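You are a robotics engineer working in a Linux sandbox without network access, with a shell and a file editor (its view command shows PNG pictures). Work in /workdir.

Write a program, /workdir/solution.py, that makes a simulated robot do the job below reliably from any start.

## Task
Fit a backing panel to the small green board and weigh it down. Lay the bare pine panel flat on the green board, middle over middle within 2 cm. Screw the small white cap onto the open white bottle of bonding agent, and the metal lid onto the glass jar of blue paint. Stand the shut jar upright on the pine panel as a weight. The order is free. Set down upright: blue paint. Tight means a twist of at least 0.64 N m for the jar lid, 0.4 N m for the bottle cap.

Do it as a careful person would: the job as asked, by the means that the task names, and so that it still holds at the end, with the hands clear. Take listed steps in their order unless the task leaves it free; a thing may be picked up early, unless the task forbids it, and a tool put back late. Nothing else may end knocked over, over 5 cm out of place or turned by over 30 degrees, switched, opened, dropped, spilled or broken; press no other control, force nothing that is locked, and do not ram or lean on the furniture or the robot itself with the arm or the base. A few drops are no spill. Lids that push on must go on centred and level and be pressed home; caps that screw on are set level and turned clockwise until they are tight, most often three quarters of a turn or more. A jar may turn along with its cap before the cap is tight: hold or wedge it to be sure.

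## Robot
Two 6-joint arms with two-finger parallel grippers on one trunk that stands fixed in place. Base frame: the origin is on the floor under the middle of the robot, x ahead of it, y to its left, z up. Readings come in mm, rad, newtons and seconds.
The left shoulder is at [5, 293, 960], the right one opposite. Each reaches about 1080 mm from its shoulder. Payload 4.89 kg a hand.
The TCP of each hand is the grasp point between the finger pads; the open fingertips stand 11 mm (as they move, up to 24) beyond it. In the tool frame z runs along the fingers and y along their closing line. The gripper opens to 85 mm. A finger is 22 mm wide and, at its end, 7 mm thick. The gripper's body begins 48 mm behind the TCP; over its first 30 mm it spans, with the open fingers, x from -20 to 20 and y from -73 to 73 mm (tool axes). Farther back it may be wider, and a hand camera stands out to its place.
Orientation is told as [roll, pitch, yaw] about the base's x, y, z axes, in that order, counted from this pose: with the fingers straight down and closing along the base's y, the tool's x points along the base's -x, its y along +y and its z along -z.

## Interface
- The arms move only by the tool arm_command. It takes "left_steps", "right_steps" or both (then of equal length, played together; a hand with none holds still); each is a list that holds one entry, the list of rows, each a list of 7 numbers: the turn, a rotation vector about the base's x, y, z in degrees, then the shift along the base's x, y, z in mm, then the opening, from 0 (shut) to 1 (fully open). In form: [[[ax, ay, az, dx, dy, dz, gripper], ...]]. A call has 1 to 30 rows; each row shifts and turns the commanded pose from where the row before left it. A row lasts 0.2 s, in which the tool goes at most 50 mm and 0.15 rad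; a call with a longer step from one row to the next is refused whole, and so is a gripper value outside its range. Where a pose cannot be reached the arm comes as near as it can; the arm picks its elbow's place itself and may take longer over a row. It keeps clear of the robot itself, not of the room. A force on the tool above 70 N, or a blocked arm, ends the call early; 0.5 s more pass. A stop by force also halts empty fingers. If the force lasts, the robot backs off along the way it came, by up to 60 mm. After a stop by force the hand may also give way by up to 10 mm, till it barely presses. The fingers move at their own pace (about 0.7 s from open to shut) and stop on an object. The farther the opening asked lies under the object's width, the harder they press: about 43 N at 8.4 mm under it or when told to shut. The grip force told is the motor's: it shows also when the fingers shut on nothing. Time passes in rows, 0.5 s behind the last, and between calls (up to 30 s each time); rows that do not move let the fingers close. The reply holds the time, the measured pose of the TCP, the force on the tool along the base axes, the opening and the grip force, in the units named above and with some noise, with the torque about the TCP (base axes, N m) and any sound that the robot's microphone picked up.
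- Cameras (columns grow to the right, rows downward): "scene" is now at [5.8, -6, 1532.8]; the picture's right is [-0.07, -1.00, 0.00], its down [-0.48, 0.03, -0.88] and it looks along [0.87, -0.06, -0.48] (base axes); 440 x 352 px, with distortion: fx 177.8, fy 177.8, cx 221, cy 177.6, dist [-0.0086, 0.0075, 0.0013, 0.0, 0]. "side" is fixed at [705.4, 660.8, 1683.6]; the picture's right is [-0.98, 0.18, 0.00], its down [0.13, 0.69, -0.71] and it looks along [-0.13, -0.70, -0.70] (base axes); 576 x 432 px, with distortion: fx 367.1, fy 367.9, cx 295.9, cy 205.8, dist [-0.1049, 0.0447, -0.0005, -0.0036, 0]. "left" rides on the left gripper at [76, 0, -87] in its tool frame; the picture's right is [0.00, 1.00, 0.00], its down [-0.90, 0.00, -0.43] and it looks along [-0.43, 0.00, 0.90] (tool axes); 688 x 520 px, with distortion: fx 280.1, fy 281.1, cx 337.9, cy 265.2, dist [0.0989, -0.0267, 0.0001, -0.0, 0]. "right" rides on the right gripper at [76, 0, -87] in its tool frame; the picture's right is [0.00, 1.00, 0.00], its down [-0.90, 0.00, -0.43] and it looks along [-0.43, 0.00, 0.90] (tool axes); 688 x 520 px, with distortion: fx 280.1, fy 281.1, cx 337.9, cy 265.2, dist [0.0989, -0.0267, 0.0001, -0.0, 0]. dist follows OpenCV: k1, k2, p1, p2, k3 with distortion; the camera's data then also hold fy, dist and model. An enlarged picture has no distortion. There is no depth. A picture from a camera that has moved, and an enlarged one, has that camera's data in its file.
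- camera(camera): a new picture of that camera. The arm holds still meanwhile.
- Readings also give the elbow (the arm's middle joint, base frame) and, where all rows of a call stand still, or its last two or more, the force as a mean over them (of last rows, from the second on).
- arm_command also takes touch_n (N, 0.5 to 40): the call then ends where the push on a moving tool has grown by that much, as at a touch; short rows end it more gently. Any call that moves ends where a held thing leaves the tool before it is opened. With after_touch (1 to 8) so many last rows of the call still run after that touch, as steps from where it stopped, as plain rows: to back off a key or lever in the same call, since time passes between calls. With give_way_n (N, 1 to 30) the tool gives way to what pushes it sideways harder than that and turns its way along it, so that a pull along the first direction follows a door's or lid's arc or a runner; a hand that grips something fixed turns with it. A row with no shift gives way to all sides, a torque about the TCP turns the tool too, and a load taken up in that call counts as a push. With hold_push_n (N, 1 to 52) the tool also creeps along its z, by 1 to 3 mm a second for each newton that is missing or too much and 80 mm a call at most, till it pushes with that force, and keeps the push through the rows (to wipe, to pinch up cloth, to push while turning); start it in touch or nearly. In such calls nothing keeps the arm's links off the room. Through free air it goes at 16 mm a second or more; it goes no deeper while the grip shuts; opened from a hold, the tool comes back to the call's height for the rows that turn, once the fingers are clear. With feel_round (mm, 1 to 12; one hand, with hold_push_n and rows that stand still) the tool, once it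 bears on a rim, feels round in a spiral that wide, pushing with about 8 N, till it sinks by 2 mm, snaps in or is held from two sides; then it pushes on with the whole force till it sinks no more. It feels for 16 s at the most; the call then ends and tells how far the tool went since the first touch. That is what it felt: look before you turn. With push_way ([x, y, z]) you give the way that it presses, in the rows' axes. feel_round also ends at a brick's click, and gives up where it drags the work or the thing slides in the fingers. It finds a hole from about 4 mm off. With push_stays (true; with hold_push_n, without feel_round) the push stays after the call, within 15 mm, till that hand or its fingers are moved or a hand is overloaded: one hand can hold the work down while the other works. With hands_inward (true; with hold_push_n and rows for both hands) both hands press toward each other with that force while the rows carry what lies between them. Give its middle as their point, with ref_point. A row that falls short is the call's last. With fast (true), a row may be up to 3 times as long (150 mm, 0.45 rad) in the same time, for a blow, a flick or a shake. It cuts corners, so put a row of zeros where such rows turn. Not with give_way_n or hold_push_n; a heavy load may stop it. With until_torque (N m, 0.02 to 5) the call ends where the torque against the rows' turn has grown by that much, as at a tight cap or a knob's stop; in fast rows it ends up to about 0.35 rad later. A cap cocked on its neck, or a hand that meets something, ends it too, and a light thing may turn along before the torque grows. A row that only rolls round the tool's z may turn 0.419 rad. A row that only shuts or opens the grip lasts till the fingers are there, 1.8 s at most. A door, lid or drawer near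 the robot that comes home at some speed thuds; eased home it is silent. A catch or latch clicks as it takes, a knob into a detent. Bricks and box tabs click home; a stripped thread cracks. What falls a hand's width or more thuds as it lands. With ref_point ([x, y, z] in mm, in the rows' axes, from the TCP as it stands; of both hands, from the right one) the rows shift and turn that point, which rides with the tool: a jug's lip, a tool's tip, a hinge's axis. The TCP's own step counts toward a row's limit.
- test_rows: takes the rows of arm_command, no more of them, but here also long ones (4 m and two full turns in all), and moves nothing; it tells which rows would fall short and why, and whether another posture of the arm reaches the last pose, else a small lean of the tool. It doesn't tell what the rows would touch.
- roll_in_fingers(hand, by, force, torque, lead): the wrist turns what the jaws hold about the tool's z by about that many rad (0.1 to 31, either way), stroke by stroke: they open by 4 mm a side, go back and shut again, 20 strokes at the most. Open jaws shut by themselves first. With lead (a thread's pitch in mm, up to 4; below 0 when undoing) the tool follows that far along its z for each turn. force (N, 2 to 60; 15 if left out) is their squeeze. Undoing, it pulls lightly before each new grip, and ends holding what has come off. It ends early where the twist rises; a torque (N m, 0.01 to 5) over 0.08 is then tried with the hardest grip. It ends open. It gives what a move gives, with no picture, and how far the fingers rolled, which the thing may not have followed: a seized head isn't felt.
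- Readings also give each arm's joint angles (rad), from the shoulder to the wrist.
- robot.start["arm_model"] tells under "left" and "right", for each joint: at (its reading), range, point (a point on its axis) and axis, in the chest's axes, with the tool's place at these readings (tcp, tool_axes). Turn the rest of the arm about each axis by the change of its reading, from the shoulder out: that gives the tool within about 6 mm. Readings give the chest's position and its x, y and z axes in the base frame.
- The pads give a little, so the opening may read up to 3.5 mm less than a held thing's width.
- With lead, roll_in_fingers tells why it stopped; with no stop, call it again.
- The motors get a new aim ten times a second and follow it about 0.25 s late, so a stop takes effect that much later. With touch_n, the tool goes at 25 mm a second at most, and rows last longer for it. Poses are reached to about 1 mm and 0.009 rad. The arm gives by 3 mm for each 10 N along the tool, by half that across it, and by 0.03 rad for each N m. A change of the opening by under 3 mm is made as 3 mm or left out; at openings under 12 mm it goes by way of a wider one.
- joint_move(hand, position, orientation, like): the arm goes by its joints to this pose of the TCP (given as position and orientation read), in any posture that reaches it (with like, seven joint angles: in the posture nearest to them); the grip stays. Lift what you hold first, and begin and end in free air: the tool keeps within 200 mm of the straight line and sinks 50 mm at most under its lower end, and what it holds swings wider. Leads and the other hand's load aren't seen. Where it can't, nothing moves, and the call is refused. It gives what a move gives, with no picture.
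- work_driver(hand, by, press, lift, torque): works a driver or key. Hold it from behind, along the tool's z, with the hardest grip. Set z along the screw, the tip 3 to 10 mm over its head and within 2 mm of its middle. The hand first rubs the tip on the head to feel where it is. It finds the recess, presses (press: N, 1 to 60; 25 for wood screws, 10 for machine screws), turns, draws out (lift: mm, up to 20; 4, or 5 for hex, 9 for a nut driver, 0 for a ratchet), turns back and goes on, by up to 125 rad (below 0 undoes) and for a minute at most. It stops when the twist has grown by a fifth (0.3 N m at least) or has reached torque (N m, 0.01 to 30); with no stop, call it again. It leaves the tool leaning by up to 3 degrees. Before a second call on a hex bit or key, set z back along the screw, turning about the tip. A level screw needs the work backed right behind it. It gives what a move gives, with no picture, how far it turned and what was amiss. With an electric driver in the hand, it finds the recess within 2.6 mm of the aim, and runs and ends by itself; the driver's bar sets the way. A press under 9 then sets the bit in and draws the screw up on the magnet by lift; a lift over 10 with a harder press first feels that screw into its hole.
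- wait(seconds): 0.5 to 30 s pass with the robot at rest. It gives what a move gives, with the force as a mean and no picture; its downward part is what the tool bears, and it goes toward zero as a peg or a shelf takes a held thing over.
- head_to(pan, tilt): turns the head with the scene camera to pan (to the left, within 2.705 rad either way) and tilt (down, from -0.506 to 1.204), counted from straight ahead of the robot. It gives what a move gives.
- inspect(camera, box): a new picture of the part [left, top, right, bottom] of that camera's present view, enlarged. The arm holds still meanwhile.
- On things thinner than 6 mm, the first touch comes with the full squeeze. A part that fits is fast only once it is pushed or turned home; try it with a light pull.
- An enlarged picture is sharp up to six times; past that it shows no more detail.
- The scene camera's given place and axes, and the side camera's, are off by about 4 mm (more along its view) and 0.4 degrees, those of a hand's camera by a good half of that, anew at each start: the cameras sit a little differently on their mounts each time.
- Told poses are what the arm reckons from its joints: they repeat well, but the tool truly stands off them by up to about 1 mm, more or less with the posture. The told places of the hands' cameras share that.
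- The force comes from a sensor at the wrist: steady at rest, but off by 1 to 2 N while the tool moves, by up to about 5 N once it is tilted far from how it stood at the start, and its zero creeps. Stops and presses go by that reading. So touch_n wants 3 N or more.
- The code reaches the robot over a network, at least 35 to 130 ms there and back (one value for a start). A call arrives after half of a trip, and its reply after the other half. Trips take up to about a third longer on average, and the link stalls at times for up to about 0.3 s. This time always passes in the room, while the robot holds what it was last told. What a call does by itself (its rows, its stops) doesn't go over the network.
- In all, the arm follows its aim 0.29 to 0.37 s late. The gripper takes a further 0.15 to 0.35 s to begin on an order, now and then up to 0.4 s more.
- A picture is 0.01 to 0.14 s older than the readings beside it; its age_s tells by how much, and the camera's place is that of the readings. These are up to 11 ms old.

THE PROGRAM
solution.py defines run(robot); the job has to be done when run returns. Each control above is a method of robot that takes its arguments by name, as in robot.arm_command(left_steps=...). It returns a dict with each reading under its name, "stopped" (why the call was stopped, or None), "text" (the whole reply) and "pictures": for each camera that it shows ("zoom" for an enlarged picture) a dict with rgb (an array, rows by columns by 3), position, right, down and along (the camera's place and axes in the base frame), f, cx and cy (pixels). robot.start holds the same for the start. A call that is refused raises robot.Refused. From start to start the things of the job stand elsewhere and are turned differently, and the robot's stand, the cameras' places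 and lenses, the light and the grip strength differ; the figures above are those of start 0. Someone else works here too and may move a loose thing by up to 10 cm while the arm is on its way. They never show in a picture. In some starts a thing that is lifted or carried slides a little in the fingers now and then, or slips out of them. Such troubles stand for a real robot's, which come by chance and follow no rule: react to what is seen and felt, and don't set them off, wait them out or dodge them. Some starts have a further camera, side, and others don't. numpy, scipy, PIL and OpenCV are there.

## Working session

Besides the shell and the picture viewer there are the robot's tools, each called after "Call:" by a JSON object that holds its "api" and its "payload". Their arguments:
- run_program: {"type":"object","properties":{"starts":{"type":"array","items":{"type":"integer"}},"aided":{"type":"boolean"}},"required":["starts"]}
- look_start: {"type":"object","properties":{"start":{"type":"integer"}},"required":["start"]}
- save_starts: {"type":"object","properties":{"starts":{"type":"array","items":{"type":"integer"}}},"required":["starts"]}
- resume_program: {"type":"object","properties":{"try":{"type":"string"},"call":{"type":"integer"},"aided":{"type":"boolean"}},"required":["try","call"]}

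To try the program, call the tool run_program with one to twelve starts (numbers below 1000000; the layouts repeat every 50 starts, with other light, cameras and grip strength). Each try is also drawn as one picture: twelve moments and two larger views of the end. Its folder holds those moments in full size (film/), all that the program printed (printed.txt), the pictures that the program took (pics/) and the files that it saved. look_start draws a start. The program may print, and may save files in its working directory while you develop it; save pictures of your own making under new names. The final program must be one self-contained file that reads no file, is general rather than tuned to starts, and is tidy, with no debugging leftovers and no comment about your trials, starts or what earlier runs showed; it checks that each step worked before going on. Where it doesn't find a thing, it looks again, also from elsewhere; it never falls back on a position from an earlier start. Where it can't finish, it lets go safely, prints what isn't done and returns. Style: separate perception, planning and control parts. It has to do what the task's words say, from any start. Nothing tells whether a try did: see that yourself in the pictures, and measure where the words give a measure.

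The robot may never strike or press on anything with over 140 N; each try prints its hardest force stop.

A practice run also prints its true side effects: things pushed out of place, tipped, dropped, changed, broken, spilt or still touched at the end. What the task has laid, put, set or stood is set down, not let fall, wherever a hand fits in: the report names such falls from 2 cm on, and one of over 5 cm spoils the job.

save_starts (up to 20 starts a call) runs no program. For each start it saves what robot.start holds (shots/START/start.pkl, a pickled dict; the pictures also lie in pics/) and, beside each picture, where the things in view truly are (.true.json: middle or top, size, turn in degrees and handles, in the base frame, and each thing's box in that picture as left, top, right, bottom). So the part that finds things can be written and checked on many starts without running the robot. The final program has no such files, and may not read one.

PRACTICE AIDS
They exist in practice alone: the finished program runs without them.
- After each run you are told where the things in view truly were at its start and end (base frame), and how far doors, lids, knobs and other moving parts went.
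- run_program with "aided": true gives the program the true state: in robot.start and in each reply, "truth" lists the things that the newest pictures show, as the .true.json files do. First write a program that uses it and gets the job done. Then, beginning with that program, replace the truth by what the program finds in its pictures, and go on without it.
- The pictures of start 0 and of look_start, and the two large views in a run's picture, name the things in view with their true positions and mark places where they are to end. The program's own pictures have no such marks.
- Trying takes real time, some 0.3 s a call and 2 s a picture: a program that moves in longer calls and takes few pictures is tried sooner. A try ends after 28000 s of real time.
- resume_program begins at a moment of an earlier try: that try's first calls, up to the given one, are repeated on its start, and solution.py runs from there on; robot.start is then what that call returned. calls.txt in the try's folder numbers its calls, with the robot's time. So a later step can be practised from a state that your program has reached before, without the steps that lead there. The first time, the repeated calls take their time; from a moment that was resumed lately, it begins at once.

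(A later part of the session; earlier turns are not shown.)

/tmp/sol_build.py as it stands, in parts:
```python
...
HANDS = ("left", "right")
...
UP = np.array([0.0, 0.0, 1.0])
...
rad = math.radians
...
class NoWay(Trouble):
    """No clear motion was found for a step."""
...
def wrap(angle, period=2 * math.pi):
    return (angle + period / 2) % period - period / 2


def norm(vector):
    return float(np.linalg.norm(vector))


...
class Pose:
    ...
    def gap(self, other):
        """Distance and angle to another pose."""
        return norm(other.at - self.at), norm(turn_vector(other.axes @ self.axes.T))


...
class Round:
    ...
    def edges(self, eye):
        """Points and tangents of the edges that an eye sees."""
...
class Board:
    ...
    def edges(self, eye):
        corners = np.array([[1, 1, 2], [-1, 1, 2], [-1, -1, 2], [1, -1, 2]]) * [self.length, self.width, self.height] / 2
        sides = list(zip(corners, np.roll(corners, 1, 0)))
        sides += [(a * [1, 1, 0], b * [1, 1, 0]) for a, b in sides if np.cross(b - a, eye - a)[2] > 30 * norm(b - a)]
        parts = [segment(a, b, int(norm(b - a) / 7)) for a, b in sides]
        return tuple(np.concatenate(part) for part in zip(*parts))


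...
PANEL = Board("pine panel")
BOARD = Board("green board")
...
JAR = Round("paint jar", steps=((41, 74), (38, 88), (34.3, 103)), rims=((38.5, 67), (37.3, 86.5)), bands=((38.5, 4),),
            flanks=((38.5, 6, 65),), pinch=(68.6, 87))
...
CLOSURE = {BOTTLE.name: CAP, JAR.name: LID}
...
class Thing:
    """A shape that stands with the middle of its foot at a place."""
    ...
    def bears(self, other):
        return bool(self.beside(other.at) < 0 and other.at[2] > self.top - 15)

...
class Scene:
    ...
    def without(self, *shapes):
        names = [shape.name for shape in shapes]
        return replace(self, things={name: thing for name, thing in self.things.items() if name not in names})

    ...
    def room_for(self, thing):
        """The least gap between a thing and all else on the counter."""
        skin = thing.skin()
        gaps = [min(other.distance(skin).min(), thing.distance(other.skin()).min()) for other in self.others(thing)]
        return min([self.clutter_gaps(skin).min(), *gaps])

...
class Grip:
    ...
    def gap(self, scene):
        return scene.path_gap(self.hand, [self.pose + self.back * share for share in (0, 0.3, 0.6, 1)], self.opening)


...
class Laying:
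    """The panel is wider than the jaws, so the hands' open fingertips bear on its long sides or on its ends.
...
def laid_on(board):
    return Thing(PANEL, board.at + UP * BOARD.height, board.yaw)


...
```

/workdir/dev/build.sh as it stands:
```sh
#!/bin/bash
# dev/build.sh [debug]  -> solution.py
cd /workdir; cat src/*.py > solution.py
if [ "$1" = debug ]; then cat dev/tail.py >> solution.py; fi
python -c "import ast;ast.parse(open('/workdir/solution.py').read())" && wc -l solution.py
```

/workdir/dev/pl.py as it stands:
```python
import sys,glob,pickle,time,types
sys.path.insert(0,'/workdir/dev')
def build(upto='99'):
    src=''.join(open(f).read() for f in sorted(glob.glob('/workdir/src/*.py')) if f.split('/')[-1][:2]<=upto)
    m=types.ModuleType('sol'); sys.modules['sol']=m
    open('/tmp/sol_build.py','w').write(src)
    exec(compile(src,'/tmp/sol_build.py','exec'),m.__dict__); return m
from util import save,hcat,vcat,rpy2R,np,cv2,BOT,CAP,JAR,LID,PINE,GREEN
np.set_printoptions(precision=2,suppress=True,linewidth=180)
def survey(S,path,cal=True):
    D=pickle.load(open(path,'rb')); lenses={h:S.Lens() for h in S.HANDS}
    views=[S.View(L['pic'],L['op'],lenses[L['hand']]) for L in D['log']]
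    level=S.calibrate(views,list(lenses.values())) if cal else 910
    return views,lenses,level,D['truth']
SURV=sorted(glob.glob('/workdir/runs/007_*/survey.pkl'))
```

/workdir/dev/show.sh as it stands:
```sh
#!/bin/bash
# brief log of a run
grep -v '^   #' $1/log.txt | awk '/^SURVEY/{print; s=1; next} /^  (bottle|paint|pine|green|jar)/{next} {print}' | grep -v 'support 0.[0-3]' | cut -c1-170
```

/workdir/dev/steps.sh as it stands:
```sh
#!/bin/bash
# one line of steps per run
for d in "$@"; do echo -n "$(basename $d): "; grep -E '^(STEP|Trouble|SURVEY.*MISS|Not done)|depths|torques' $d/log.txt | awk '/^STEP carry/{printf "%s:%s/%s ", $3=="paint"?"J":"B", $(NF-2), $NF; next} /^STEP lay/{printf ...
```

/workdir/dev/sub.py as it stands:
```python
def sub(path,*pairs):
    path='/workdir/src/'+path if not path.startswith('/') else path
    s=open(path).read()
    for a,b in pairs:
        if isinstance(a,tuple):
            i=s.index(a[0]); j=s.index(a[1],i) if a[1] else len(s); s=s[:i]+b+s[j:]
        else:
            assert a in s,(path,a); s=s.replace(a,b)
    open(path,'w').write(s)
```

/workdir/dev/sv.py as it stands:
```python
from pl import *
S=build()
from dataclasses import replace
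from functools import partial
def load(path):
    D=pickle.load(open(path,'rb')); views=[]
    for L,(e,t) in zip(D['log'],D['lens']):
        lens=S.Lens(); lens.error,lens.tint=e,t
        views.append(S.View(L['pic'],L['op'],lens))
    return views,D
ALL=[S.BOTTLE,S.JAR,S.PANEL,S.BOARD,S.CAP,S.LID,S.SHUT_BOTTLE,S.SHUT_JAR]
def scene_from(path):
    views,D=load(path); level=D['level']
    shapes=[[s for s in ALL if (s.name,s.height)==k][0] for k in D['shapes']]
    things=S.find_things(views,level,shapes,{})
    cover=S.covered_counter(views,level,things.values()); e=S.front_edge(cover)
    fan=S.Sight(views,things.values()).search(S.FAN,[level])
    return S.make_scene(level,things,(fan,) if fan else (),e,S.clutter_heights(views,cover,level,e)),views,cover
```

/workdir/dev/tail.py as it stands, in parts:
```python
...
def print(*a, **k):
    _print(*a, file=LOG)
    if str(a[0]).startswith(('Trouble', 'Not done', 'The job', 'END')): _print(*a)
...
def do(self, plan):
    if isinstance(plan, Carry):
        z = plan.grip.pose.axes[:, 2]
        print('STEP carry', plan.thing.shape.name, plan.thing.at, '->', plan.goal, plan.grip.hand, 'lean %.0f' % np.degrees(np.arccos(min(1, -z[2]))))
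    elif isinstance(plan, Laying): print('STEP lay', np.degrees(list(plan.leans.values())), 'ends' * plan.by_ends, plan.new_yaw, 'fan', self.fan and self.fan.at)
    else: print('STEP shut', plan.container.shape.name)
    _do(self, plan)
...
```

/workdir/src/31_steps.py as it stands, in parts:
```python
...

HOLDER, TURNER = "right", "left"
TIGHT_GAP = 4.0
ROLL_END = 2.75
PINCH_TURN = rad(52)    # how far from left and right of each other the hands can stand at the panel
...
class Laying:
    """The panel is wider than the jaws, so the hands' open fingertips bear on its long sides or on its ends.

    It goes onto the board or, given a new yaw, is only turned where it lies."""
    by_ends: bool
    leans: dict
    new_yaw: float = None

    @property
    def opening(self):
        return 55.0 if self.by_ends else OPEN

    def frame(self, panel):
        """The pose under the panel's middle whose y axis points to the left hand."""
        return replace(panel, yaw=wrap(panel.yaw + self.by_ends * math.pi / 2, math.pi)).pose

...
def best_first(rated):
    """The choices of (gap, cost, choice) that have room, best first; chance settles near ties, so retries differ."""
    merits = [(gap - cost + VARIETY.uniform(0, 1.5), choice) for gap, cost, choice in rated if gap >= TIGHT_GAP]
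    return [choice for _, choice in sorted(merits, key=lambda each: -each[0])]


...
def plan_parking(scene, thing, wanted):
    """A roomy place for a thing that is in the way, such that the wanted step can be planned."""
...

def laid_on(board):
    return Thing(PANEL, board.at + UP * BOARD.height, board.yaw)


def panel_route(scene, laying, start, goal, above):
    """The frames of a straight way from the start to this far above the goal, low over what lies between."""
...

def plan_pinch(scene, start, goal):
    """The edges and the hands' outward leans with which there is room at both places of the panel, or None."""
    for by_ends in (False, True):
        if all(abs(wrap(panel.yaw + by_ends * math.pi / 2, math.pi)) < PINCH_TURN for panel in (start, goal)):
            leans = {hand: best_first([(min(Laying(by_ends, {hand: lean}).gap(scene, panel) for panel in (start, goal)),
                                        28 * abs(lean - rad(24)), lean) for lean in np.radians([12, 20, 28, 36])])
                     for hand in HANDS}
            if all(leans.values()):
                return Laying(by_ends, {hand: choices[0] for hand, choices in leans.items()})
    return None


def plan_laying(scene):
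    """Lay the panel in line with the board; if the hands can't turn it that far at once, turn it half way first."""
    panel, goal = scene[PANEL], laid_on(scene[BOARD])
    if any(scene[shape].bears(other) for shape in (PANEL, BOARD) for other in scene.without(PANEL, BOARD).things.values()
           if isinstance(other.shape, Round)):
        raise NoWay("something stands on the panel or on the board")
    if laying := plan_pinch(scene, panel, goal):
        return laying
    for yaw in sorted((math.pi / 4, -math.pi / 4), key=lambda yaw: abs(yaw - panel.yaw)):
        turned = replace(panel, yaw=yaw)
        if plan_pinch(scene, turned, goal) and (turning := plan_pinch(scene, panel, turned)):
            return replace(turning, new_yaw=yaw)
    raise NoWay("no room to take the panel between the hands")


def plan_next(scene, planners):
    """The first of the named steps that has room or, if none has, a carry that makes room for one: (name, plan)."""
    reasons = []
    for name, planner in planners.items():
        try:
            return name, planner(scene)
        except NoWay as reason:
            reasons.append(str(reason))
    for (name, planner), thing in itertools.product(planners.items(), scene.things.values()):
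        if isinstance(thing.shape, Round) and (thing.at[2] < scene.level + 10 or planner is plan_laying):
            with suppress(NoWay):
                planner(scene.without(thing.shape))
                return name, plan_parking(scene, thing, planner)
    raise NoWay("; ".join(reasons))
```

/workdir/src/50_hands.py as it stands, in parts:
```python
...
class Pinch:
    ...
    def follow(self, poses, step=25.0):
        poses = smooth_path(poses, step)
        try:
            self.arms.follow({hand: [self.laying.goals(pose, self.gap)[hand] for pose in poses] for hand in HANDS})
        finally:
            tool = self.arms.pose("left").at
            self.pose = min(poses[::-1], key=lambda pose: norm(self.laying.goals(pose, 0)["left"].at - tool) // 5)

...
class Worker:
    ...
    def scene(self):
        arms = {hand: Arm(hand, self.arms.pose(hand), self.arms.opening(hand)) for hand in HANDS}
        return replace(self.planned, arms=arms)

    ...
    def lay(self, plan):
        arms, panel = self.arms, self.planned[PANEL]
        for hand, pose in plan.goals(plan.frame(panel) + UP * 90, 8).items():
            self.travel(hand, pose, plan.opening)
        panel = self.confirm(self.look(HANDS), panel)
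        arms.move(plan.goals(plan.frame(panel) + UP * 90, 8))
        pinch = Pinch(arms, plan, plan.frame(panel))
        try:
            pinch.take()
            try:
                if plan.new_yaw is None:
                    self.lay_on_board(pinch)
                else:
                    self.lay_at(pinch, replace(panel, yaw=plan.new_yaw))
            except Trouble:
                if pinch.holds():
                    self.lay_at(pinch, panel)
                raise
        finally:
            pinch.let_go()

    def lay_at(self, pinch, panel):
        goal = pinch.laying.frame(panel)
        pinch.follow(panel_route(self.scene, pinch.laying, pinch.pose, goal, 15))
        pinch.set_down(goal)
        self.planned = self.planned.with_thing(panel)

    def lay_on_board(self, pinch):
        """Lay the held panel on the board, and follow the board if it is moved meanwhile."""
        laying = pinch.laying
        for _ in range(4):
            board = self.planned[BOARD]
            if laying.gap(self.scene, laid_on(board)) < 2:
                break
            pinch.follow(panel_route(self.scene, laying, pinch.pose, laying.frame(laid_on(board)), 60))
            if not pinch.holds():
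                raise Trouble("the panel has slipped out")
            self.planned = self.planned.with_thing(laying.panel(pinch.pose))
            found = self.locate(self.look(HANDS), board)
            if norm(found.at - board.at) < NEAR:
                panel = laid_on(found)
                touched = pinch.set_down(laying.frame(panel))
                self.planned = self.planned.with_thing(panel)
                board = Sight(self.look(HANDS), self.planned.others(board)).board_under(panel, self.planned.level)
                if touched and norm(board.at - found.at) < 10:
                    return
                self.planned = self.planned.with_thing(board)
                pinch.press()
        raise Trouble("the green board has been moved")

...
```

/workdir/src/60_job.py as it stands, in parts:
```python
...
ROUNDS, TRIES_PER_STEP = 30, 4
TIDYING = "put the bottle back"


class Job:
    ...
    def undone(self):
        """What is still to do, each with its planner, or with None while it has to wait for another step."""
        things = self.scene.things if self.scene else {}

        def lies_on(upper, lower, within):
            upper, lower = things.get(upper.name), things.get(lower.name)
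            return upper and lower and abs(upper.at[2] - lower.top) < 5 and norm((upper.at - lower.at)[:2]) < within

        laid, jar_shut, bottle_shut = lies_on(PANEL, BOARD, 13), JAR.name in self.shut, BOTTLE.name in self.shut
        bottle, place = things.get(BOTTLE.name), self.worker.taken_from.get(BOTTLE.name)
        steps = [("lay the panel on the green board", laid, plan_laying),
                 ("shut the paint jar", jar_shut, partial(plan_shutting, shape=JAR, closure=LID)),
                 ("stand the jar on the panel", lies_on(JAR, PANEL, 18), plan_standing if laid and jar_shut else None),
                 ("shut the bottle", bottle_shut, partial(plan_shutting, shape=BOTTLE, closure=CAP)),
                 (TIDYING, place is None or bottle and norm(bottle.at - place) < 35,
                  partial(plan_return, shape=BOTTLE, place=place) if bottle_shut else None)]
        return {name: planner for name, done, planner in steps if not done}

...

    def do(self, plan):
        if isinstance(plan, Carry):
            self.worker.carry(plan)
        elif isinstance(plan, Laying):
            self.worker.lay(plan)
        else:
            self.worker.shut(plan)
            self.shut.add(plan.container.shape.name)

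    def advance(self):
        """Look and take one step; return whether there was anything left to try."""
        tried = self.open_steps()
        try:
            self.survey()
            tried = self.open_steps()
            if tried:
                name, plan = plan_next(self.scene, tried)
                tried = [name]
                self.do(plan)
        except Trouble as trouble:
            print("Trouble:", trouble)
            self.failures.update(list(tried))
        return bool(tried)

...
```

```bash
cd /workdir/dev; cat > q2.py <<'EOF'
from sv import *
import math
sc,views,cover=scene_from(f'/workdir/runs/020_start28/179_survey.pkl')
bare=sc.without(S.BOTTLE,S.JAR)
panel,goal=sc[S.PANEL],S.laid_on(sc[S.BOARD])
for name,pl in (('tin',panel),('board',goal),('mid',S.Thing(S.PANEL,np.array([660,0,910.])))):
  for ends in (0,1):
    print(name,'ends',ends)
    for fy in range(-75,76,15):
        p=replace(pl,yaw=np.radians(fy+90*ends))
        print('  ',fy,{h:[round(S.Laying(bool(ends),{h:np.radians(l)}).gap(bare,p)) for l in (0,5,12,20,28)] for h in S.HANDS})
EOF
python q2.py
```

```text
tin ends 0
   -75 {'left': [-99, -99, -99, -99, -99], 'right': [19, 19, 19, 19, 19]}
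   -60 {'left': [-99, -99, -99, -99, -99], 'right': [25, 25, 25, 25, 25]}
   -45 {'left': [-99, -99, -99, -99, -99], 'right': [25, 25, 25, 25, 25]}
   -30 {'left': [-99, -99, -99, -99, 25], 'right': [25, 25, 25, 25, 25]}
   -15 {'left': [-99, 19, 19, 19, 19], 'right': [19, 19, 19, 19, 19]}
   0 {'left': [18, 18, 18, 18, 18], 'right': [18, 18, 18, 18, 18]}
   15 {'left': [19, 19, 19, 19, 19], 'right': [19, 19, 19, 19, 19]}
   30 {'left': [25, 25, 25, 25, 25], 'right': [25, 22, 15, 15, 22]}
   45 {'left': [25, 25, 25, 25, 25], 'right': [19, 9, 2, 7, 2]}
   60 {'left': [25, 25, 25, 25, 25], 'right': [12, 1, -4, 7, -4]}
   75 {'left': [19, 19, 19, 19, 19], 'right': [7, -4, -4, 0, -19]}
tin ends 1
   -75 {'left': [-99, -99, -99, -99, -99], 'right': [25, 25, 25, 25, 25]}
   -60 {'left': [-99, -99, -99, -99, -99], 'right': [25, 25, 25, 25, 25]}
   -45 {'left': [-99, -99, -99, -99, -99], 'right': [25, 25, 25, 25, 25]}
   -30 {'left': [-99, -99, -99, -99, -99], 'right': [25, 25, 25, 25, 25]}
   -15 {'left': [-99, 25, 23, 23, 25], 'right': [25, 25, 25, 25, 25]}
   0 {'left': [25, 25, 25, 25, 25], 'right': [25, 25, 25, 25, 25]}
   15 {'left': [25, 25, 25, 25, 25], 'right': [25, 25, 23, 23, -3]}
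   30 {'left': [25, 25, 25, 25, 25], 'right': [10, 2, -3, 0, -15]}
   45 {'left': [25, 25, 25, 25, 25], 'right': [-6, -13, -13, -2, -24]}
   60 {'left': [25, 25, 25, 25, 25], 'right': [-15, -19, -13, -11, -31]}
   75 {'left': [25, 25, 25, 25, 25], 'right': [-19, -19, -13, -30, -99]}
board ends 0
   -75 {'left': [5, 5, 5, 5, -99], 'right': [-99, -99, -99, 25, 25]}
   -60 {'left': [5, 5, 5, 5, 5], 'right': [-99, -99, 25, 25, 25]}
   -45 {'left': [5, 5, 5, 5, 5], 'right': [-99, -99, 25, 25, 25]}
   -30 {'left': [5, 5, 5, 5, 5], 'right': [-99, -99, 25, 25, 25]}
   -15 {'left': [5, 5, 5, 5, 5], 'right': [-99, -99, -99, 25, 25]}
   0 {'left': [5, 10, 12, 16, 20], 'right': [-99, -99, -99, -99, 25]}
   15 {'left': [25, 25, 25, 19, 10], 'right': [-99, -99, -99, -99, -99]}
   30 {'left': [25, 25, 16, 5, 5], 'right': [-99, -99, -99, -99, -99]}
   45 {'left': [25, 25, 25, 19, 19], 'right': [-99, -99, -99, -99, -99]}
   60 {'left': [25, 25, 25, 25, 25], 'right': [-99, -99, -99, -99, -99]}
   75 {'left': [25, 25, 25, 25, 25], 'right': [-99, -99, -99, -99, -99]}
board ends 1
   -75 {'left': [5, 5, 5, -99, -99], 'right': [-99, -99, 25, 25, 25]}
   -60 {'left': [5, 5, 5, -99, -99], 'right': [-99, 25, 25, 25, 25]}
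   -45 {'left': [5, 5, 5, 5, 5], 'right': [-99, 25, 25, 25, 25]}
   -30 {'left': [5, 5, 5, 5, 5], 'right': [-99, 25, 25, 25, 25]}
   -15 {'left': [10, 5, 10, 10, 10], 'right': [-99, -99, 25, 25, 25]}
   0 {'left': [25, 25, 25, 25, 20], 'right': [-99, -99, -99, 25, 25]}
   15 {'left': [25, 25, 25, 20, 12], 'right': [-99, -99, -99, -99, -99]}
   30 {'left': [25, 25, 15, 5, 5], 'right': [-99, -99, -99, -99, -99]}
   45 {'left': [25, 25, 25, 25, 22], 'right': [-99, -99, -99, -99, -99]}
   60 {'left': [25, 25, 25, 25, 23], 'right': [-99, -99, -99, -99, -99]}
   75 {'left': [25, 25, 25, 25, 25], 'right': [-99, -99, -99, -99, -99]}
mid ends 0
   -75 {'left': [25, 25, 25, 25, -99], 'right': [25, 25, 25, 25, 25]}
   -60 {'left': [25, 25, 25, 25, 25], 'right': [25, 25, 25, 25, 25]}
   -45 {'left': [25, 25, 25, 25, 25], 'right': [25, 25, 25, 25, 24]}
   -30 {'left': [25, 25, 25, 25, 25], 'right': [25, 25, 25, 25, 20]}
   -15 {'left': [25, 25, 25, 25, 25], 'right': [25, 21, 7, 1, 0]}
   0 {'left': [25, 25, 25, 25, 25], 'right': [25, 21, 7, -11, -30]}
   15 {'left': [25, 25, 25, 25, 25], 'right': [25, 21, 7, -11, -15]}
   30 {'left': [25, 25, 25, 25, 25], 'right': [25, 25, 25, 23, 20]}
   45 {'left': [25, 25, 25, 25, 25], 'right': [25, 25, 25, 25, 24]}
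   60 {'left': [25, 25, 25, 25, 25], 'right': [25, 25, 25, 25, 25]}
   75 {'left': [25, 25, 25, 25, 25], 'right': [25, 25, 25, 25, -99]}
mid ends 1
   -75 {'left': [25, 25, 25, -99, -99], 'right': [25, 25, 25, 25, 25]}
   -60 {'left': [25, 25, 25, 25, 25], 'right': [25, 25, 25, 25, 25]}
   -45 {'left': [25, 25, 25, 25, 25], 'right': [25, 25, 24, 24, 23]}
   -30 {'left': [25, 25, 25, 25, 25], 'right': [25, 21, 12, 2, -5]}
   -15 {'left': [25, 25, 25, 25, 25], 'right': [25, 24, 15, 4, -4]}
   0 {'left': [25, 25, 25, 25, 25], 'right': [25, 25, 16, -3, -14]}
   15 {'left': [25, 25, 25, 25, 25], 'right': [25, 24, 16, -3, -8]}
   30 {'left': [25, 25, 25, 25, 25], 'right': [25, 21, 12, 2, -5]}
   45 {'left': [25, 25, 25, 25, 25], 'right': [25, 25, 18, 10, 8]}
   60 {'left': [25, 25, 25, 25, 25], 'right': [25, 25, 25, 25, 25]}
   75 {'left': [25, 25, 25, 25, 25], 'right': [25, 25, 25, -99, -99]}
```

```bash
cd /workdir; cat > /tmp/ed2.py <<'EOF'
import sys; sys.path.insert(0,'/workdir/dev')
from sub import sub
sub('31_steps.py',
 ('''    It goes onto the board or, given a new yaw, is only turned where it lies."""
    by_ends: bool
    leans: dict
    new_yaw: float = None
''','''    It goes onto the board, this far askew, or only as far as a stopover."""
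    by_ends: bool
    leans: dict
    skew: float = 0.0
    stopover: Thing = None
'''),
 ('''def laid_on(board):
    return Thing(PANEL, board.at + UP * BOARD.height, board.yaw)''','''def laid_on(board, skew=0.0):
    return Thing(PANEL, board.at + UP * BOARD.height, board.yaw + skew)'''),
 (('def plan_pinch(',None),'''def plan_pinch(scene, start, goal):
    """The edges and the hands' outward leans with which there is room at both places of the panel, or None."""
    def best_lean(by_ends, hand):
        rated = [(min(Laying(by_ends, {hand: rad(lean)}).gap(scene, panel) for panel in (start, goal)),
                  abs(lean - 24) / 2, rad(lean)) for lean in (12, 20, 28, 36)]
        return next(iter(best_first(rated)), None)

    for by_ends in (False, True):
        if all(abs(wrap(panel.yaw + by_ends * math.pi / 2, math.pi)) < PINCH_TURN for panel in (start, goal)):
            leans = {hand: best_lean(by_ends, hand) for hand in HANDS}
            if all(leans.values()):
                return Laying(by_ends, leans)
    return None


def stopovers(scene):
    """Places between the arms where the panel can lie at a slant, to be taken anew by its other edges."""
    places = itertools.product(np.arange(scene.edge + 105, 830, 30), np.arange(-90, 121, 30))
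    panels = [Thing(PANEL, np.array([x, y, scene.level]), rad(yaw)) for x, y in places for yaw in (-45, 45)]
    return best_first([(min(scene.room_for(panel), 70) - 30, norm(panel.at[:2] - [scene.edge, 0]) / 20, panel)
                       for panel in panels])


def plan_laying(scene, may_skew):
    """Lay the panel in line with the board, by way of a stopover if no single pinch does it, or as little askew."""
    panel, board = scene[PANEL], scene[BOARD]
    if any(lower.bears(other) for lower in (panel, board) for other in scene.things.values()
           if isinstance(other.shape, Round)):
        raise NoWay("something stands on the panel or on the board")
    if laying := plan_pinch(scene, panel, laid_on(board)):
        return laying
    for stopover in stopovers(scene)[:10]:
        if plan_pinch(scene, stopover, laid_on(board)) and (laying := plan_pinch(scene, panel, stopover)):
            return replace(laying, stopover=stopover)
    for skew in sorted(np.radians(np.arange(-75, 91, 15)), key=abs) if may_skew else ():
        goal = laid_on(board, skew)
        if scene.without(BOARD).room_for(goal) > 0 and (laying := plan_pinch(scene, panel, goal)):
            return replace(laying, skew=skew)
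    raise NoWay("no room to take the panel between the hands")


def plan_next(scene, planners, fixed):
    """The first of the named steps that has room or, if none has, a carry that makes room for one: (name, plan).

    The fixed shapes are not moved for that."""
    reasons = []
    for name, planner in planners.items():
        try:
            return name, planner(scene)
        except NoWay as reason:
            reasons.append(str(reason))
    loose = [thing for thing in scene.without(*fixed).things.values() if isinstance(thing.shape, Round)]
    for count, (name, planner) in itertools.product((1, 2), planners.items()):
        for first, *later in itertools.permutations(loose, count):
            shapes = [thing.shape for thing in later]
            with suppress(NoWay):
                planner(scene.without(first.shape, *shapes))
                return name, plan_parking(scene, first, lambda then: planner(then.without(*shapes)))
    raise NoWay("; ".join(reasons))


'''),
)
sub('50_hands.py',
 ('''                if plan.new_yaw is None:
                    self.lay_on_board(pinch)
                else:
                    self.lay_at(pinch, replace(panel, yaw=plan.new_yaw))
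''','''                if plan.stopover:
                    self.lay_at(pinch, plan.stopover)
                else:
                    self.lay_on_board(pinch)
'''),
 ('''            if laying.gap(self.scene, laid_on(board)) < 2:
                break
            pinch.follow(panel_route(self.scene, laying, pinch.pose, laying.frame(laid_on(board)), 60))
''','''            panel = laid_on(board, laying.skew)
            if laying.gap(self.scene, panel) < 2:
                break
            pinch.follow(panel_route(self.scene, laying, pinch.pose, laying.frame(panel), 60))
'''),
 ('panel = laid_on(found)','panel = laid_on(found, laying.skew)'),
)
sub('60_job.py',
 ('TIDYING = "put the bottle back"\n','LAYING, STANDING = "lay the panel on the green board", "stand the jar on the panel"\nTIDYING = "put the bottle back"\n'),
 ('("lay the panel on the green board", laid, plan_laying)','(LAYING, laid, partial(plan_laying, may_skew=self.failures[LAYING] > 0))'),
 ('("stand the jar on the panel", lies_on','(STANDING, lies_on'),
 ('''                name, plan = plan_next(self.scene, tried)
''','''                name, plan = plan_next(self.scene, tried, self.fixed())
'''),
 ('''    def do(self, plan):''','''    def fixed(self):
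        """What must not be moved to make room: the jar once it is in its place, and closures that sit on a neck."""
        things = self.scene.things
        seated = [closure for name, closure in CLOSURE.items()
                  if name in things and closure.name in things and things[name].bears(things[closure.name])]
        return seated + ([] if {LAYING, STANDING} & set(self.undone()) else [JAR])

    def do(self, plan):'''),
)
sub('/workdir/dev/tail.py',("plan.new_yaw,","plan.skew, plan.stopover and (plan.stopover.at, plan.stopover.yaw),"))
EOF
python /tmp/ed2.py && dev/build.sh debug
cd dev; cat > q2.py <<'EOF'
from sv import *
for n in ('009','034','084','109','156','179'):
    sc,views,cover=scene_from(f'/workdir/runs/020_start28/{n}_survey.pkl')
    print(n,{k:t.at[:2].round() for k,t in sc.things.items()})
    for ms in (False,True):
        t=time.time()
        try:
            name,l=S.plan_next(sc,{'lay':partial(S.plan_laying,may_skew=ms)},[])
            print('  ',ms,(l.thing.shape.name,l.goal) if isinstance(l,S.Carry) else (l.by_ends,np.degrees(list(l.leans.values())),l.skew,l.stopover and (l.stopover.at,l.stopover.yaw)),round(time.time()-t,1))
        except S.NoWay as e: print('  ',ms,e,round(time.time()-t,1))
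EOF
python q2.py
```

```text
1984 solution.py
009 {'bottle': array([725.,  70.]), 'paint jar': array([900.,  32.]), 'pine panel': array([ 671., -201.]), 'green board': array([743., 267.]), 'bottle cap': array([650.,  -1.]), 'jar lid': array([631., 199.]), 'stand': array([ 671., -201.])}
   False ('bottle', array([ 898.5 , -150.  ,  910.57])) 2.6
   True (False, array([20., 20.]), np.float64(0.7853981633974483), None) 0.3
034 {'bottle': array([725.,  70.]), 'paint jar': array([606.,  90.]), 'pine panel': array([ 671., -201.]), 'green board': array([743., 267.]), 'bottle cap': array([651.,  -1.]), 'jar lid': array([631., 199.]), 'stand': array([ 671., -201.])}
   False no room to take the panel between the hands 4.9
   True (False, array([28., 12.]), np.float64(0.7853981633974483), None) 0.4
084 {'bottle': array([725.,  71.]), 'paint jar': array([603.,  91.]), 'pine panel': array([ 671., -201.]), 'green board': array([743., 267.]), 'bottle cap': array([650.,  -1.]), 'stand': array([ 671., -201.])}
   False no room to take the panel between the hands 2.5
   True (False, array([20., 12.]), np.float64(0.7853981633974483), None) 0.3
109 {'bottle': array([610., 240.]), 'paint jar': array([603.,  91.]), 'pine panel': array([ 671., -201.]), 'green board': array([743., 268.]), 'bottle cap': array([651.,  -0.]), 'stand': array([ 671., -201.])}
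   False ('paint jar', array([810.  ,  60.  , 910.57])) 2.8
   True (False, array([28., 20.]), np.float64(1.3089969389957472), None) 0.4
156 {'bottle': array([609., 241.]), 'paint jar': array([603.,  91.]), 'pine panel': array([ 671., -201.]), 'green board': array([743., 267.]), 'stand': array([ 671., -201.])}
   False ('paint jar', array([838.5 ,   0.  , 910.57])) 1.9
   True (False, array([28., 20.]), np.float64(1.3089969389957472), None) 0.4
179 {'bottle': array([726.,  71.]), 'paint jar': array([603.,  91.]), 'pine panel': array([ 671., -201.]), 'green board': array([743., 268.]), 'stand': array([ 671., -201.])}
   False ('bottle', array([808.5 ,  60.  , 910.57])) 1.8
   True (False, array([20., 12.]), np.float64(0.7853981633974483), None) 0.3
```

```bash
cd /workdir; cat > /tmp/ed3.py <<'EOF'
import sys; sys.path.insert(0,'/workdir/dev')
from sub import sub
sub('31_steps.py',
 ('''def plan_next(scene, planners, fixed):
    """The first of the named steps that has room or, if none has, a carry that makes room for one: (name, plan).

    The fixed shapes are not moved for that."""
''','''def plan_next(scene, planners):
    """The first of the named steps that has room or, if none has, a carry that makes room for one: (name, plan)."""
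'''),
 ('''    loose = [thing for thing in scene.without(*fixed).things.values() if isinstance(thing.shape, Round)]
''','''    loose = [thing for thing in scene.things.values()
             if isinstance(thing.shape, Round) and (thing.at[2] < scene.level + 10 or LAYING in planners)]
'''),
 ('HOLDER, TURNER = "right", "left"\n','LAYING, TIDYING = "lay the panel on the green board", "put the bottle back"\nHOLDER, TURNER = "right", "left"\n'),
)
sub('60_job.py',
 ('LAYING, STANDING = "lay the panel on the green board", "stand the jar on the panel"\nTIDYING = "put the bottle back"\n',''),
 ('(STANDING, lies_on','("stand the jar on the panel", lies_on'),
 ('plan_next(self.scene, tried, self.fixed())','plan_next(self.scene, tried)'),
 (('    def fixed(self):','    def do(self, plan):'),''),
)
EOF
python /tmp/ed3.py && dev/build.sh debug; sed -i 's/,may_skew=ms)},\[\])/,may_skew=ms)})/' dev/q2.py
```

```text
1975 solution.py
```

Call:
{"api": "run_program", "payload": {"starts": [78,73,74,76]}}

```text
start 78: the program ran to its end; ended at 615 s after 287 calls; force stops 0; side effects: none; picture: runs/027_start78/film.png
truly, at the start (base frame, mm): pine sample board middle [670.0, -200.0, 994.0], turned 180.0 degrees; green sample board middle [743.0, 268.0, 919.0], turned -91.0 degrees; spare bonding agent bottle middle [725.0, 71.0, 976.0], turned -102.0 degrees; blue paint jar middle [900.0, 34.0, 961.0], turned -31.0 degrees; jar lid middle [630.0, 200.0, 917.0], turned 180.0 degrees; bottle cap middle [650.0, 0.0, 918.0], turned 180.0 degrees
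truly, at the end (base frame, mm): pine sample board middle [744.0, 269.0, 938.0], turned 89.0 degrees; green sample board middle [743.0, 268.0, 919.0], turned -91.0 degrees; spare bonding agent bottle middle [721.0, 70.0, 976.0], turned -107.0 degrees; blue paint jar middle [746.0, 270.0, 999.0], turned -40.0 degrees; sponge middle [658.0, 470.0, 926.0]; jar lid middle [746.0, 270.0, 1047.0], turned -84.0 degrees; wax polish tin lid middle [670.0, -200.0, 983.0], turned 180.0 degrees
truly, parts that move: desk fan vanes turns from 0 (shut) to 180 (open) degrees: 0 at the start, 0 to 0 on the way, 0 at the end; desk fan speed dial turns from 0 (shut) to 120 (open) degrees: 0 at the start, 0 to 0 on the way, 0 at the end; top right counter drawer slides from 0 (shut) to 475 (open) mm: 0 at the start, 0 to 0 on the way, 0 at the end; cleaner spray bottle trigger turns from 0 (shut) to 20 (open) degrees: -0 at the start, -0 to -0 on the way, -0 at the end; second right counter drawer slides from 0 (shut) to 475 (open) mm: 0 at the start, 0 to 0 on the way, 0 at the end; left counter cupboard door turns from 0 (shut) to 94 (open) degrees: 0 at the start, 0 to 0 on the way, 0 at the end
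The job is done.
END t 615.2 cpu 59

start 73: the program ran to its end; ended at 507 s after 234 calls; force stops 0; side effects: none; picture: runs/027_start73/film.png
truly, at the start (base frame, mm): pine sample board middle [670.0, -200.0, 994.0], turned 180.0 degrees; green sample board middle [623.0, 327.0, 919.0], turned 173.0 degrees; spare bonding agent bottle middle [946.0, -231.0, 976.0], turned -26.0 degrees; blue paint jar middle [743.0, 79.0, 961.0], turned -111.0 degrees; jar lid middle [630.0, 200.0, 917.0], turned 180.0 degrees; bottle cap middle [650.0, 0.0, 918.0], turned 180.0 degrees; sponge middle [658.0, 470.0, 926.0]; wax polish tin middle [670.0, -200.0, 945.0], turned 180.0 degrees
truly, at the end (base frame, mm): pine sample board middle [660.0, 289.0, 938.0], turned 174.0 degrees; green sample board middle [659.0, 288.0, 919.0], turned 174.0 degrees; spare bonding agent bottle middle [947.0, -231.0, 976.0], turned -18.0 degrees; blue paint jar middle [660.0, 289.0, 999.0], turned -108.0 degrees; jar lid middle [660.0, 289.0, 1047.0], turned -80.0 degrees; sponge middle [658.0, 470.0, 926.0]; wax polish tin lid middle [670.0, -200.0, 983.0], turned 180.0 degrees
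truly, parts that move: desk fan vanes turns from 0 (shut) to 180 (open) degrees: 0 at the start, 0 to 0 on the way, 0 at the end; desk fan speed dial turns from 0 (shut) to 120 (open) degrees: 0 at the start, 0 to 0 on the way, 0 at the end; top right counter drawer slides from 0 (shut) to 475 (open) mm: 0 at the start, 0 to 0 on the way, 0 at the end; cleaner spray bottle trigger turns from 0 (shut) to 20 (open) degrees: -0 at the start, -0 to -0 on the way, -0 at the end; second right counter drawer slides from 0 (shut) to 475 (open) mm: 0 at the start, 0 to 0 on the way, 0 at the end; left counter cupboard door turns from 0 (shut) to 94 (open) degrees: 0 at the start, 0 to 0 on the way, 0 at the end
The job is done.
END t 507.4 cpu 52

start 74: the program ran to its end; ended at 511 s after 231 calls; force stops 0; side effects: none; picture: runs/027_start74/film.png
truly, at the start (base frame, mm): pine sample board middle [670.0, -150.0, 994.0], turned 180.0 degrees; green sample board middle [610.0, 399.0, 919.0], turned 179.0 degrees; spare bonding agent bottle middle [771.0, -279.0, 976.0], turned -68.0 degrees; blue paint jar middle [955.0, 73.0, 961.0], turned 64.0 degrees; jar lid middle [630.0, 250.0, 917.0], turned 180.0 degrees; bottle cap middle [650.0, 50.0, 918.0], turned 180.0 degrees
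truly, at the end (base frame, mm): pine sample board middle [612.0, 399.0, 938.0], turned 179.0 degrees; green sample board middle [610.0, 399.0, 919.0], turned 179.0 degrees; spare bonding agent bottle middle [771.0, -279.0, 976.0], turned -65.0 degrees; blue paint jar middle [613.0, 399.0, 999.0], turned 63.0 degrees; jar lid middle [613.0, 399.0, 1047.0], turned -79.0 degrees; sponge middle [658.0, 524.0, 926.0]; bottle cap middle [771.0, -279.0, 1040.0], turned 103.0 degrees
truly, parts that move: desk fan vanes turns from 0 (shut) to 180 (open) degrees: 0 at the start, 0 to 0 on the way, 0 at the end; desk fan speed dial turns from 0 (shut) to 120 (open) degrees: 0 at the start, 0 to 0 on the way, 0 at the end; top right counter drawer slides from 0 (shut) to 475 (open) mm: 0 at the start, 0 to 0 on the way, 0 at the end; cleaner spray bottle trigger turns from 0 (shut) to 20 (open) degrees: -0 at the start, -0 to -0 on the way, -0 at the end; second right counter drawer slides from 0 (shut) to 475 (open) mm: 0 at the start, 0 to 0 on the way, 0 at the end; left counter cupboard door turns from 0 (shut) to 94 (open) degrees: 0 at the start, 0 to 0 on the way, 0 at the end
The job is done.
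END t 511.3 cpu 48

start 76: the program ran to its end; ended at 575 s after 281 calls; force stops 0; side effects: none; picture: runs/027_start76/film.png
truly, at the start (base frame, mm): pine sample board middle [670.0, -200.0, 994.0], turned 180.0 degrees; green sample board middle [684.0, 309.0, 919.0], turned 168.0 degrees; spare bonding agent bottle middle [860.0, 115.0, 976.0], turned 76.0 degrees; blue paint jar middle [746.0, 55.0, 961.0], turned -177.0 degrees; wax polish tin middle [670.0, -200.0, 945.0], turned 180.0 degrees; bottle cap middle [650.0, 0.0, 918.0], turned 180.0 degrees
truly, at the end (base frame, mm): pine sample board middle [685.0, 309.0, 938.0], turned 168.0 degrees; green sample board middle [684.0, 309.0, 919.0], turned 168.0 degrees; spare bonding agent bottle middle [861.0, 114.0, 976.0], turned 84.0 degrees; blue paint jar middle [686.0, 308.0, 999.0], turned -148.0 degrees; jar lid middle [686.0, 308.0, 1047.0], turned -77.0 degrees; sponge middle [658.0, 470.0, 926.0]; wax polish tin lid middle [670.0, -200.0, 983.0], turned 180.0 degrees
truly, parts that move: desk fan vanes turns from 0 (shut) to 180 (open) degrees: 0 at the start, 0 to 0 on the way, 0 at the end; desk fan speed dial turns from 0 (shut) to 120 (open) degrees: 0 at the start, 0 to 0 on the way, 0 at the end; top right counter drawer slides from 0 (shut) to 475 (open) mm: 0 at the start, 0 to 0 on the way, 0 at the end; cleaner spray bottle trigger turns from 0 (shut) to 20 (open) degrees: -0 at the start, -0 to -0 on the way, -0 at the end; second right counter drawer slides from 0 (shut) to 475 (open) mm: 0 at the start, 0 to 0 on the way, 0 at the end; left counter cupboard door turns from 0 (shut) to 94 (open) degrees: 0 at the start, 0 to 0 on the way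, 0 at the end
Trouble: stopped in row 12 (left hand): the held thing left the tool; the commanded pose is now the measured one
Trouble: stopped in row 8 (left hand): the held thing left the tool; the commanded pose is now the measured one
The job is done.
END t 575.4 cpu 65
```

```bash
cd /workdir; cp -r src src_bak3; dev/steps.sh runs/027*; grep -l leant runs/027*/log.txt; dev/show.sh runs/027_start78 | grep -v track; dev/show.sh runs/027_start76 | grep -v track; grep -B6 -A12 'held thing left' runs/027_start76/log.txt | grep -E '#|Trouble|STEP' | cut -c1-150 | head -60
```

```text
027_start73: lay J:left/15 shut (9.3>12.2 0.95) J:left/0 B:right/45 shut (6.9>11.7 0.6) B:right/30  feel=0
027_start74: lay J:left/45 shut (9.8>12.9 0.9) J:left/0 B:right/15 shut (6.8>11.5 0.57) B:right/15  feel=1
027_start76: lay J:left/15 <<Trouble: stopped in row 12 (left hand): the held thing left the tool; >> J:right/0 shut (9.2>12.4 0.94) J:left/0 B:left/30 <<Trouble: stopped in row 8 (left hand): the held thing left the tool; t>> B:left/30 shut (6.7>11.8 0.57) B:left/30  feel=0
027_start78: J:right/30 shut (10.8>13.6 0.95) B:left/15 shut (6.9>12.0 0.56) J:left/30 lay lay J:right/30 B:left/0  feel=1
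SURVEY #9 t8 level 910.3 cpu 3.4  
STEP carry paint jar [898.81  32.82 910.27] -> [609.    90.   910.27] right lean 30
SURVEY #34 t65 level 910.3 cpu 4.0  
STEP shut paint jar
  depths 10.8 -> 13.6
  torques jar lid [-0.17  0.34  0.43  0.63  0.78  0.86  0.88  0.95]
SURVEY #83 t174 level 910.3 cpu 3.6  
STEP carry bottle [724.52  70.86 910.27] -> [607.5  240.   910.27] left lean 15
SURVEY #107 t222 level 910.3 cpu 3.6  
STEP shut bottle
  depths 6.9 -> 12.0
  torques bottle cap [-0.4   0.28  0.48  0.52  0.56]
SURVEY #153 t330 level 910.3 cpu 3.3  
STEP carry paint jar [602.23  88.15 910.27] -> [840.    30.   910.27] left lean 30
SURVEY #176 t380 level 910.3 cpu 3.4  
STEP lay [20. 20.]  0.0 (array([645.  ,   0.  , 910.27]), -0.7853981633974483) fan [ 859.7  -552.51  910.27]
SURVEY #204 t440 level 910.3 cpu 4.3  
STEP lay [20. 20.] ends 0.0 None fan [ 859.7  -552.51  910.27]
  under [  1.38   0.59 -19.  ] 
SURVEY #238 t509 level 910.3 cpu 4.4  
STEP carry paint jar [839.22  29.9  910.27] -> [743.35 268.38 947.93] right lean 30
SURVEY #263 t562 level 910.3 cpu 3.9  
STEP carry bottle [608.55 238.3  910.27] -> [724.57  71.13 910.27] left lean 0
SURVEY #286 t608 level 910.3 cpu 4.2  
The job is done.
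END t 615.2 cpu 59
SURVEY #9 t8 level 910.1 cpu 3.3  
STEP lay [12. 20.]  0.0 None fan [ 860.22 -552.52  910.12]
  under [ -0.53  -0.43 -19.  ] 
SURVEY #42 t74 level 910.1 cpu 4.8  
STEP carry paint jar [746.32  56.28 910.12] -> [606.   -90.   910.12] left lean 15
Trouble: stopped in row 12 (left hand): the held thing left the tool; the commanded pose is now the measured one
SURVEY #64 t117 level 910.1 cpu 5.3  
STEP carry paint jar [722.44 -58.51 910.12] -> [607.5  -90.   910.12] right lean 0
SURVEY #88 t166 level 910.1 cpu 4.8  
STEP shut paint jar
  depths 9.2 -> 12.4
  torques jar lid [-0.24  0.33  0.3   0.57  0.72  0.81  0.85  0.94]
SURVEY #137 t274 level 910.1 cpu 4.5  
STEP carry paint jar [606.64 -90.1  910.12] -> [684.88 308.22 947.51] left lean 0
SURVEY #162 t325 level 910.1 cpu 4.7  
STEP carry bottle [859.69 114.46 910.12] -> [606.   135.   910.12] left lean 30
Trouble: stopped in row 8 (left hand): the held thing left the tool; the commanded pose is now the measured one
SURVEY #184 t367 level 910.1 cpu 4.3  
STEP carry bottle [845.46 112.53 910.12] -> [606.   120.   910.12] left lean 30
SURVEY #207 t415 level 910.1 cpu 4.0  
STEP shut bottle
  depths 6.7 -> 11.8
  torques bottle cap [-0.05  0.15  0.21  0.32  0.41  0.46  0.52  0.57]
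SURVEY #256 t521 level 910.1 cpu 3.8  
STEP carry bottle [605.84 120.3  910.12] -> [859.87 114.29 910.12] left lean 30
SURVEY #280 t568 level 910.1 cpu 3.9  
The job is done.
END t 575.4 cpu 65
   #46 t90 l2 [726.8, 61.1, 1084.1] F[-0.4, -0.3, -0.4] M0.02 op85.2 g0.0 q0.05   
   #47 t94 l16 [743.3, 54.8, 1016.4] F[0.1, 0.0, 0.6] M0.02 op85.2 g0.1 q0.07 {'touch_n': 8}  
   #48 t95 l2 [743.3, 56.0, 1016.7] F[0.1, 0.0, 0.6] M0.02 op85.2 g0.0 q0.05   
   #49 t96 l1 [743.2, 56.0, 1016.7] F[-0.2, 0.4, 3.0] M0.01 op66.0 g20.1 q0.05   
   #50 t100 l21 [703.5, -62.8, 1031.3] F[-1.4, 0.0, 1.3] M0.03 op64.5 g0.9 q0.23  stopped in row 12 (left hand): the held thing left the tool; the com
   #51 t101 l0 [703.9, -62.3, 1031.2] F[-0.7, 0.2, 0.7] M0.0 op64.5 g0.2 q0.23 r0 [399.4, -429.4, 1229.9] F[0.9, -0.5, -0.1] M0.0 op85.2 g0.1 q-0.43 {
   #52 t102 l1 [703.9, -62.3, 1031.2] F[-0.4, 0.2, 0.3] M0.0 op68.5 g0.1 q0.23   
   #53 t103 l1 [703.9, -62.3, 1031.2] F[-0.3, -0.1, 0.3] M0.01 op85.2 g0.0 q0.23   
   #54 t105 l8 [686.1, -57.6, 1099.3] F[0.3, -0.6, 0.1] M0.02 op85.2 g0.0 q0.23   
Trouble: stopped in row 12 (left hand): the held thing left the tool; the commanded pose is now the measured one
   #55 t110 l21 [400.4, 429.8, 1229.7] F[0.2, 0.0, 0.2] M-0.01 op85.2 g0.1 q-0.43   
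   #56 t112 l6 [600.5, 340.0, 1229.7] F[-0.7, -0.2, 0.3] M-0.02 op85.2 g0.0 q-0.11 r6 [600.3, -340.0, 1229.8] F[0.4, 0.4, 0.8] M-0.02 op85.2 g0.1 q-0.
   #59 t114 l6 [619.8, 134.8, 1230.4] F[-1.0, 0.3, 0.7] M-0.01 op85.2 g0.0 q0.28 r6 [619.2, -134.4, 1229.3] F[0.9, 0.3, 0.6] M-0.01 op85.2 g0.0 q0.28 
   #62 t117 l13 [720.2, 230.1, 1150.0] F[-0.2, -0.2, 0.7] M0.01 op85.2 g0.1 q-1.31 r13 [720.2, -231.0, 1150.5] F[0.7, -0.4, 0.4] M0.02 op85.2 g0.0 q-1
SURVEY #64 t117 level 910.1 cpu 5.3  
   #65 t126 l13 [399.6, 430.1, 1230.5] F[0.5, -0.1, -0.3] M0.01 op85.2 g0.1 q-0.43 r13 [399.7, -430.3, 1229.9] F[0.5, -0.4, 0.1] M0.01 op85.2 g0.2 q-0
   #166 t341 l2 [818.9, 125.9, 1116.3] F[0.3, -0.5, 0.9] M0.05 op52.8 g0.1 q-0.07   
   #167 t345 l16 [851.8, 116.1, 1054.9] F[0.0, -0.7, 1.2] M0.08 op52.8 g0.1 q-0.05 {'touch_n': 8}  
   #168 t346 l2 [852.9, 116.5, 1055.2] F[-0.3, -0.5, 0.2] M0.07 op52.8 g0.1 q-0.06   
   #169 t348 l1 [852.8, 116.5, 1055.3] F[-0.9, 0.0, 0.5] M0.08 op25.5 g30.9 q-0.06   
   #170 t350 l23 [787.8, 111.8, 1067.4] F[0.2, -0.3, 0.0] M0.02 op19.5 g0.0 q-0.04  stopped in row 8 (left hand): the held thing left the tool; the co
   #171 t351 l0 [788.0, 112.0, 1067.4] F[0.4, -0.6, -0.2] M0.05 op19.5 g0.2 q-0.04 r0 [399.7, -429.3, 1230.3] F[0.7, -0.4, -0.4] M-0.01 op85.2 g0.0 q-
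   #172 t352 l1 [788.0, 112.0, 1067.4] F[0.4, -0.6, -0.1] M0.05 op23.5 g0.0 q-0.04   
   #173 t354 l1 [788.0, 112.0, 1067.4] F[0.1, -0.6, -0.3] M0.05 op52.8 g0.1 q-0.04   
   #174 t356 l9 [754.5, 120.6, 1128.7] F[0.4, -0.9, -0.3] M0.05 op52.8 g0.1 q-0.04   
Trouble: stopped in row 8 (left hand): the held thing left the tool; the commanded pose is now the measured one
   #175 t360 l15 [399.9, 429.7, 1229.6] F[0.8, 0.2, 0.1] M-0.01 op52.8 g0.1 q-0.43   
   #176 t362 l6 [600.0, 339.9, 1230.3] F[0.3, -0.9, 0.4] M0.03 op85.2 g0.1 q-0.11 r6 [600.0, -339.5, 1230.4] F[0.5, 0.3, 1.0] M0.0 op85.2 g0.1 q-0.11 
   #179 t364 l6 [619.9, 135.4, 1229.5] F[0.5, -0.3, 0.6] M0.0 op85.2 g0.0 q0.28 r6 [620.0, -135.2, 1229.1] F[0.7, 0.4, 0.6] M-0.01 op85.2 g0.1 q0.28  
   #182 t367 l13 [719.6, 230.1, 1150.2] F[0.3, 0.4, 0.0] M0.0 op85.2 g0.1 q-1.32 r13 [720.3, -230.7, 1149.5] F[0.7, 0.1, 0.2] M0.0 op85.2 g0.0 q-1.32 
SURVEY #184 t367 level 910.1 cpu 4.3  
   #185 t375 l13 [399.8, 430.5, 1229.6] F[0.7, 0.6, 0.0] M0.01 op85.2 g0.1 q-0.43 r13 [398.9, -429.3, 1230.1] F[0.8, -0.2, 0.1] M0.0 op85.2 g0.1 q-0.4
STEP carry bottle [845.46 112.53 910.12] -> [606.   120.   910.12] left lean 30
```

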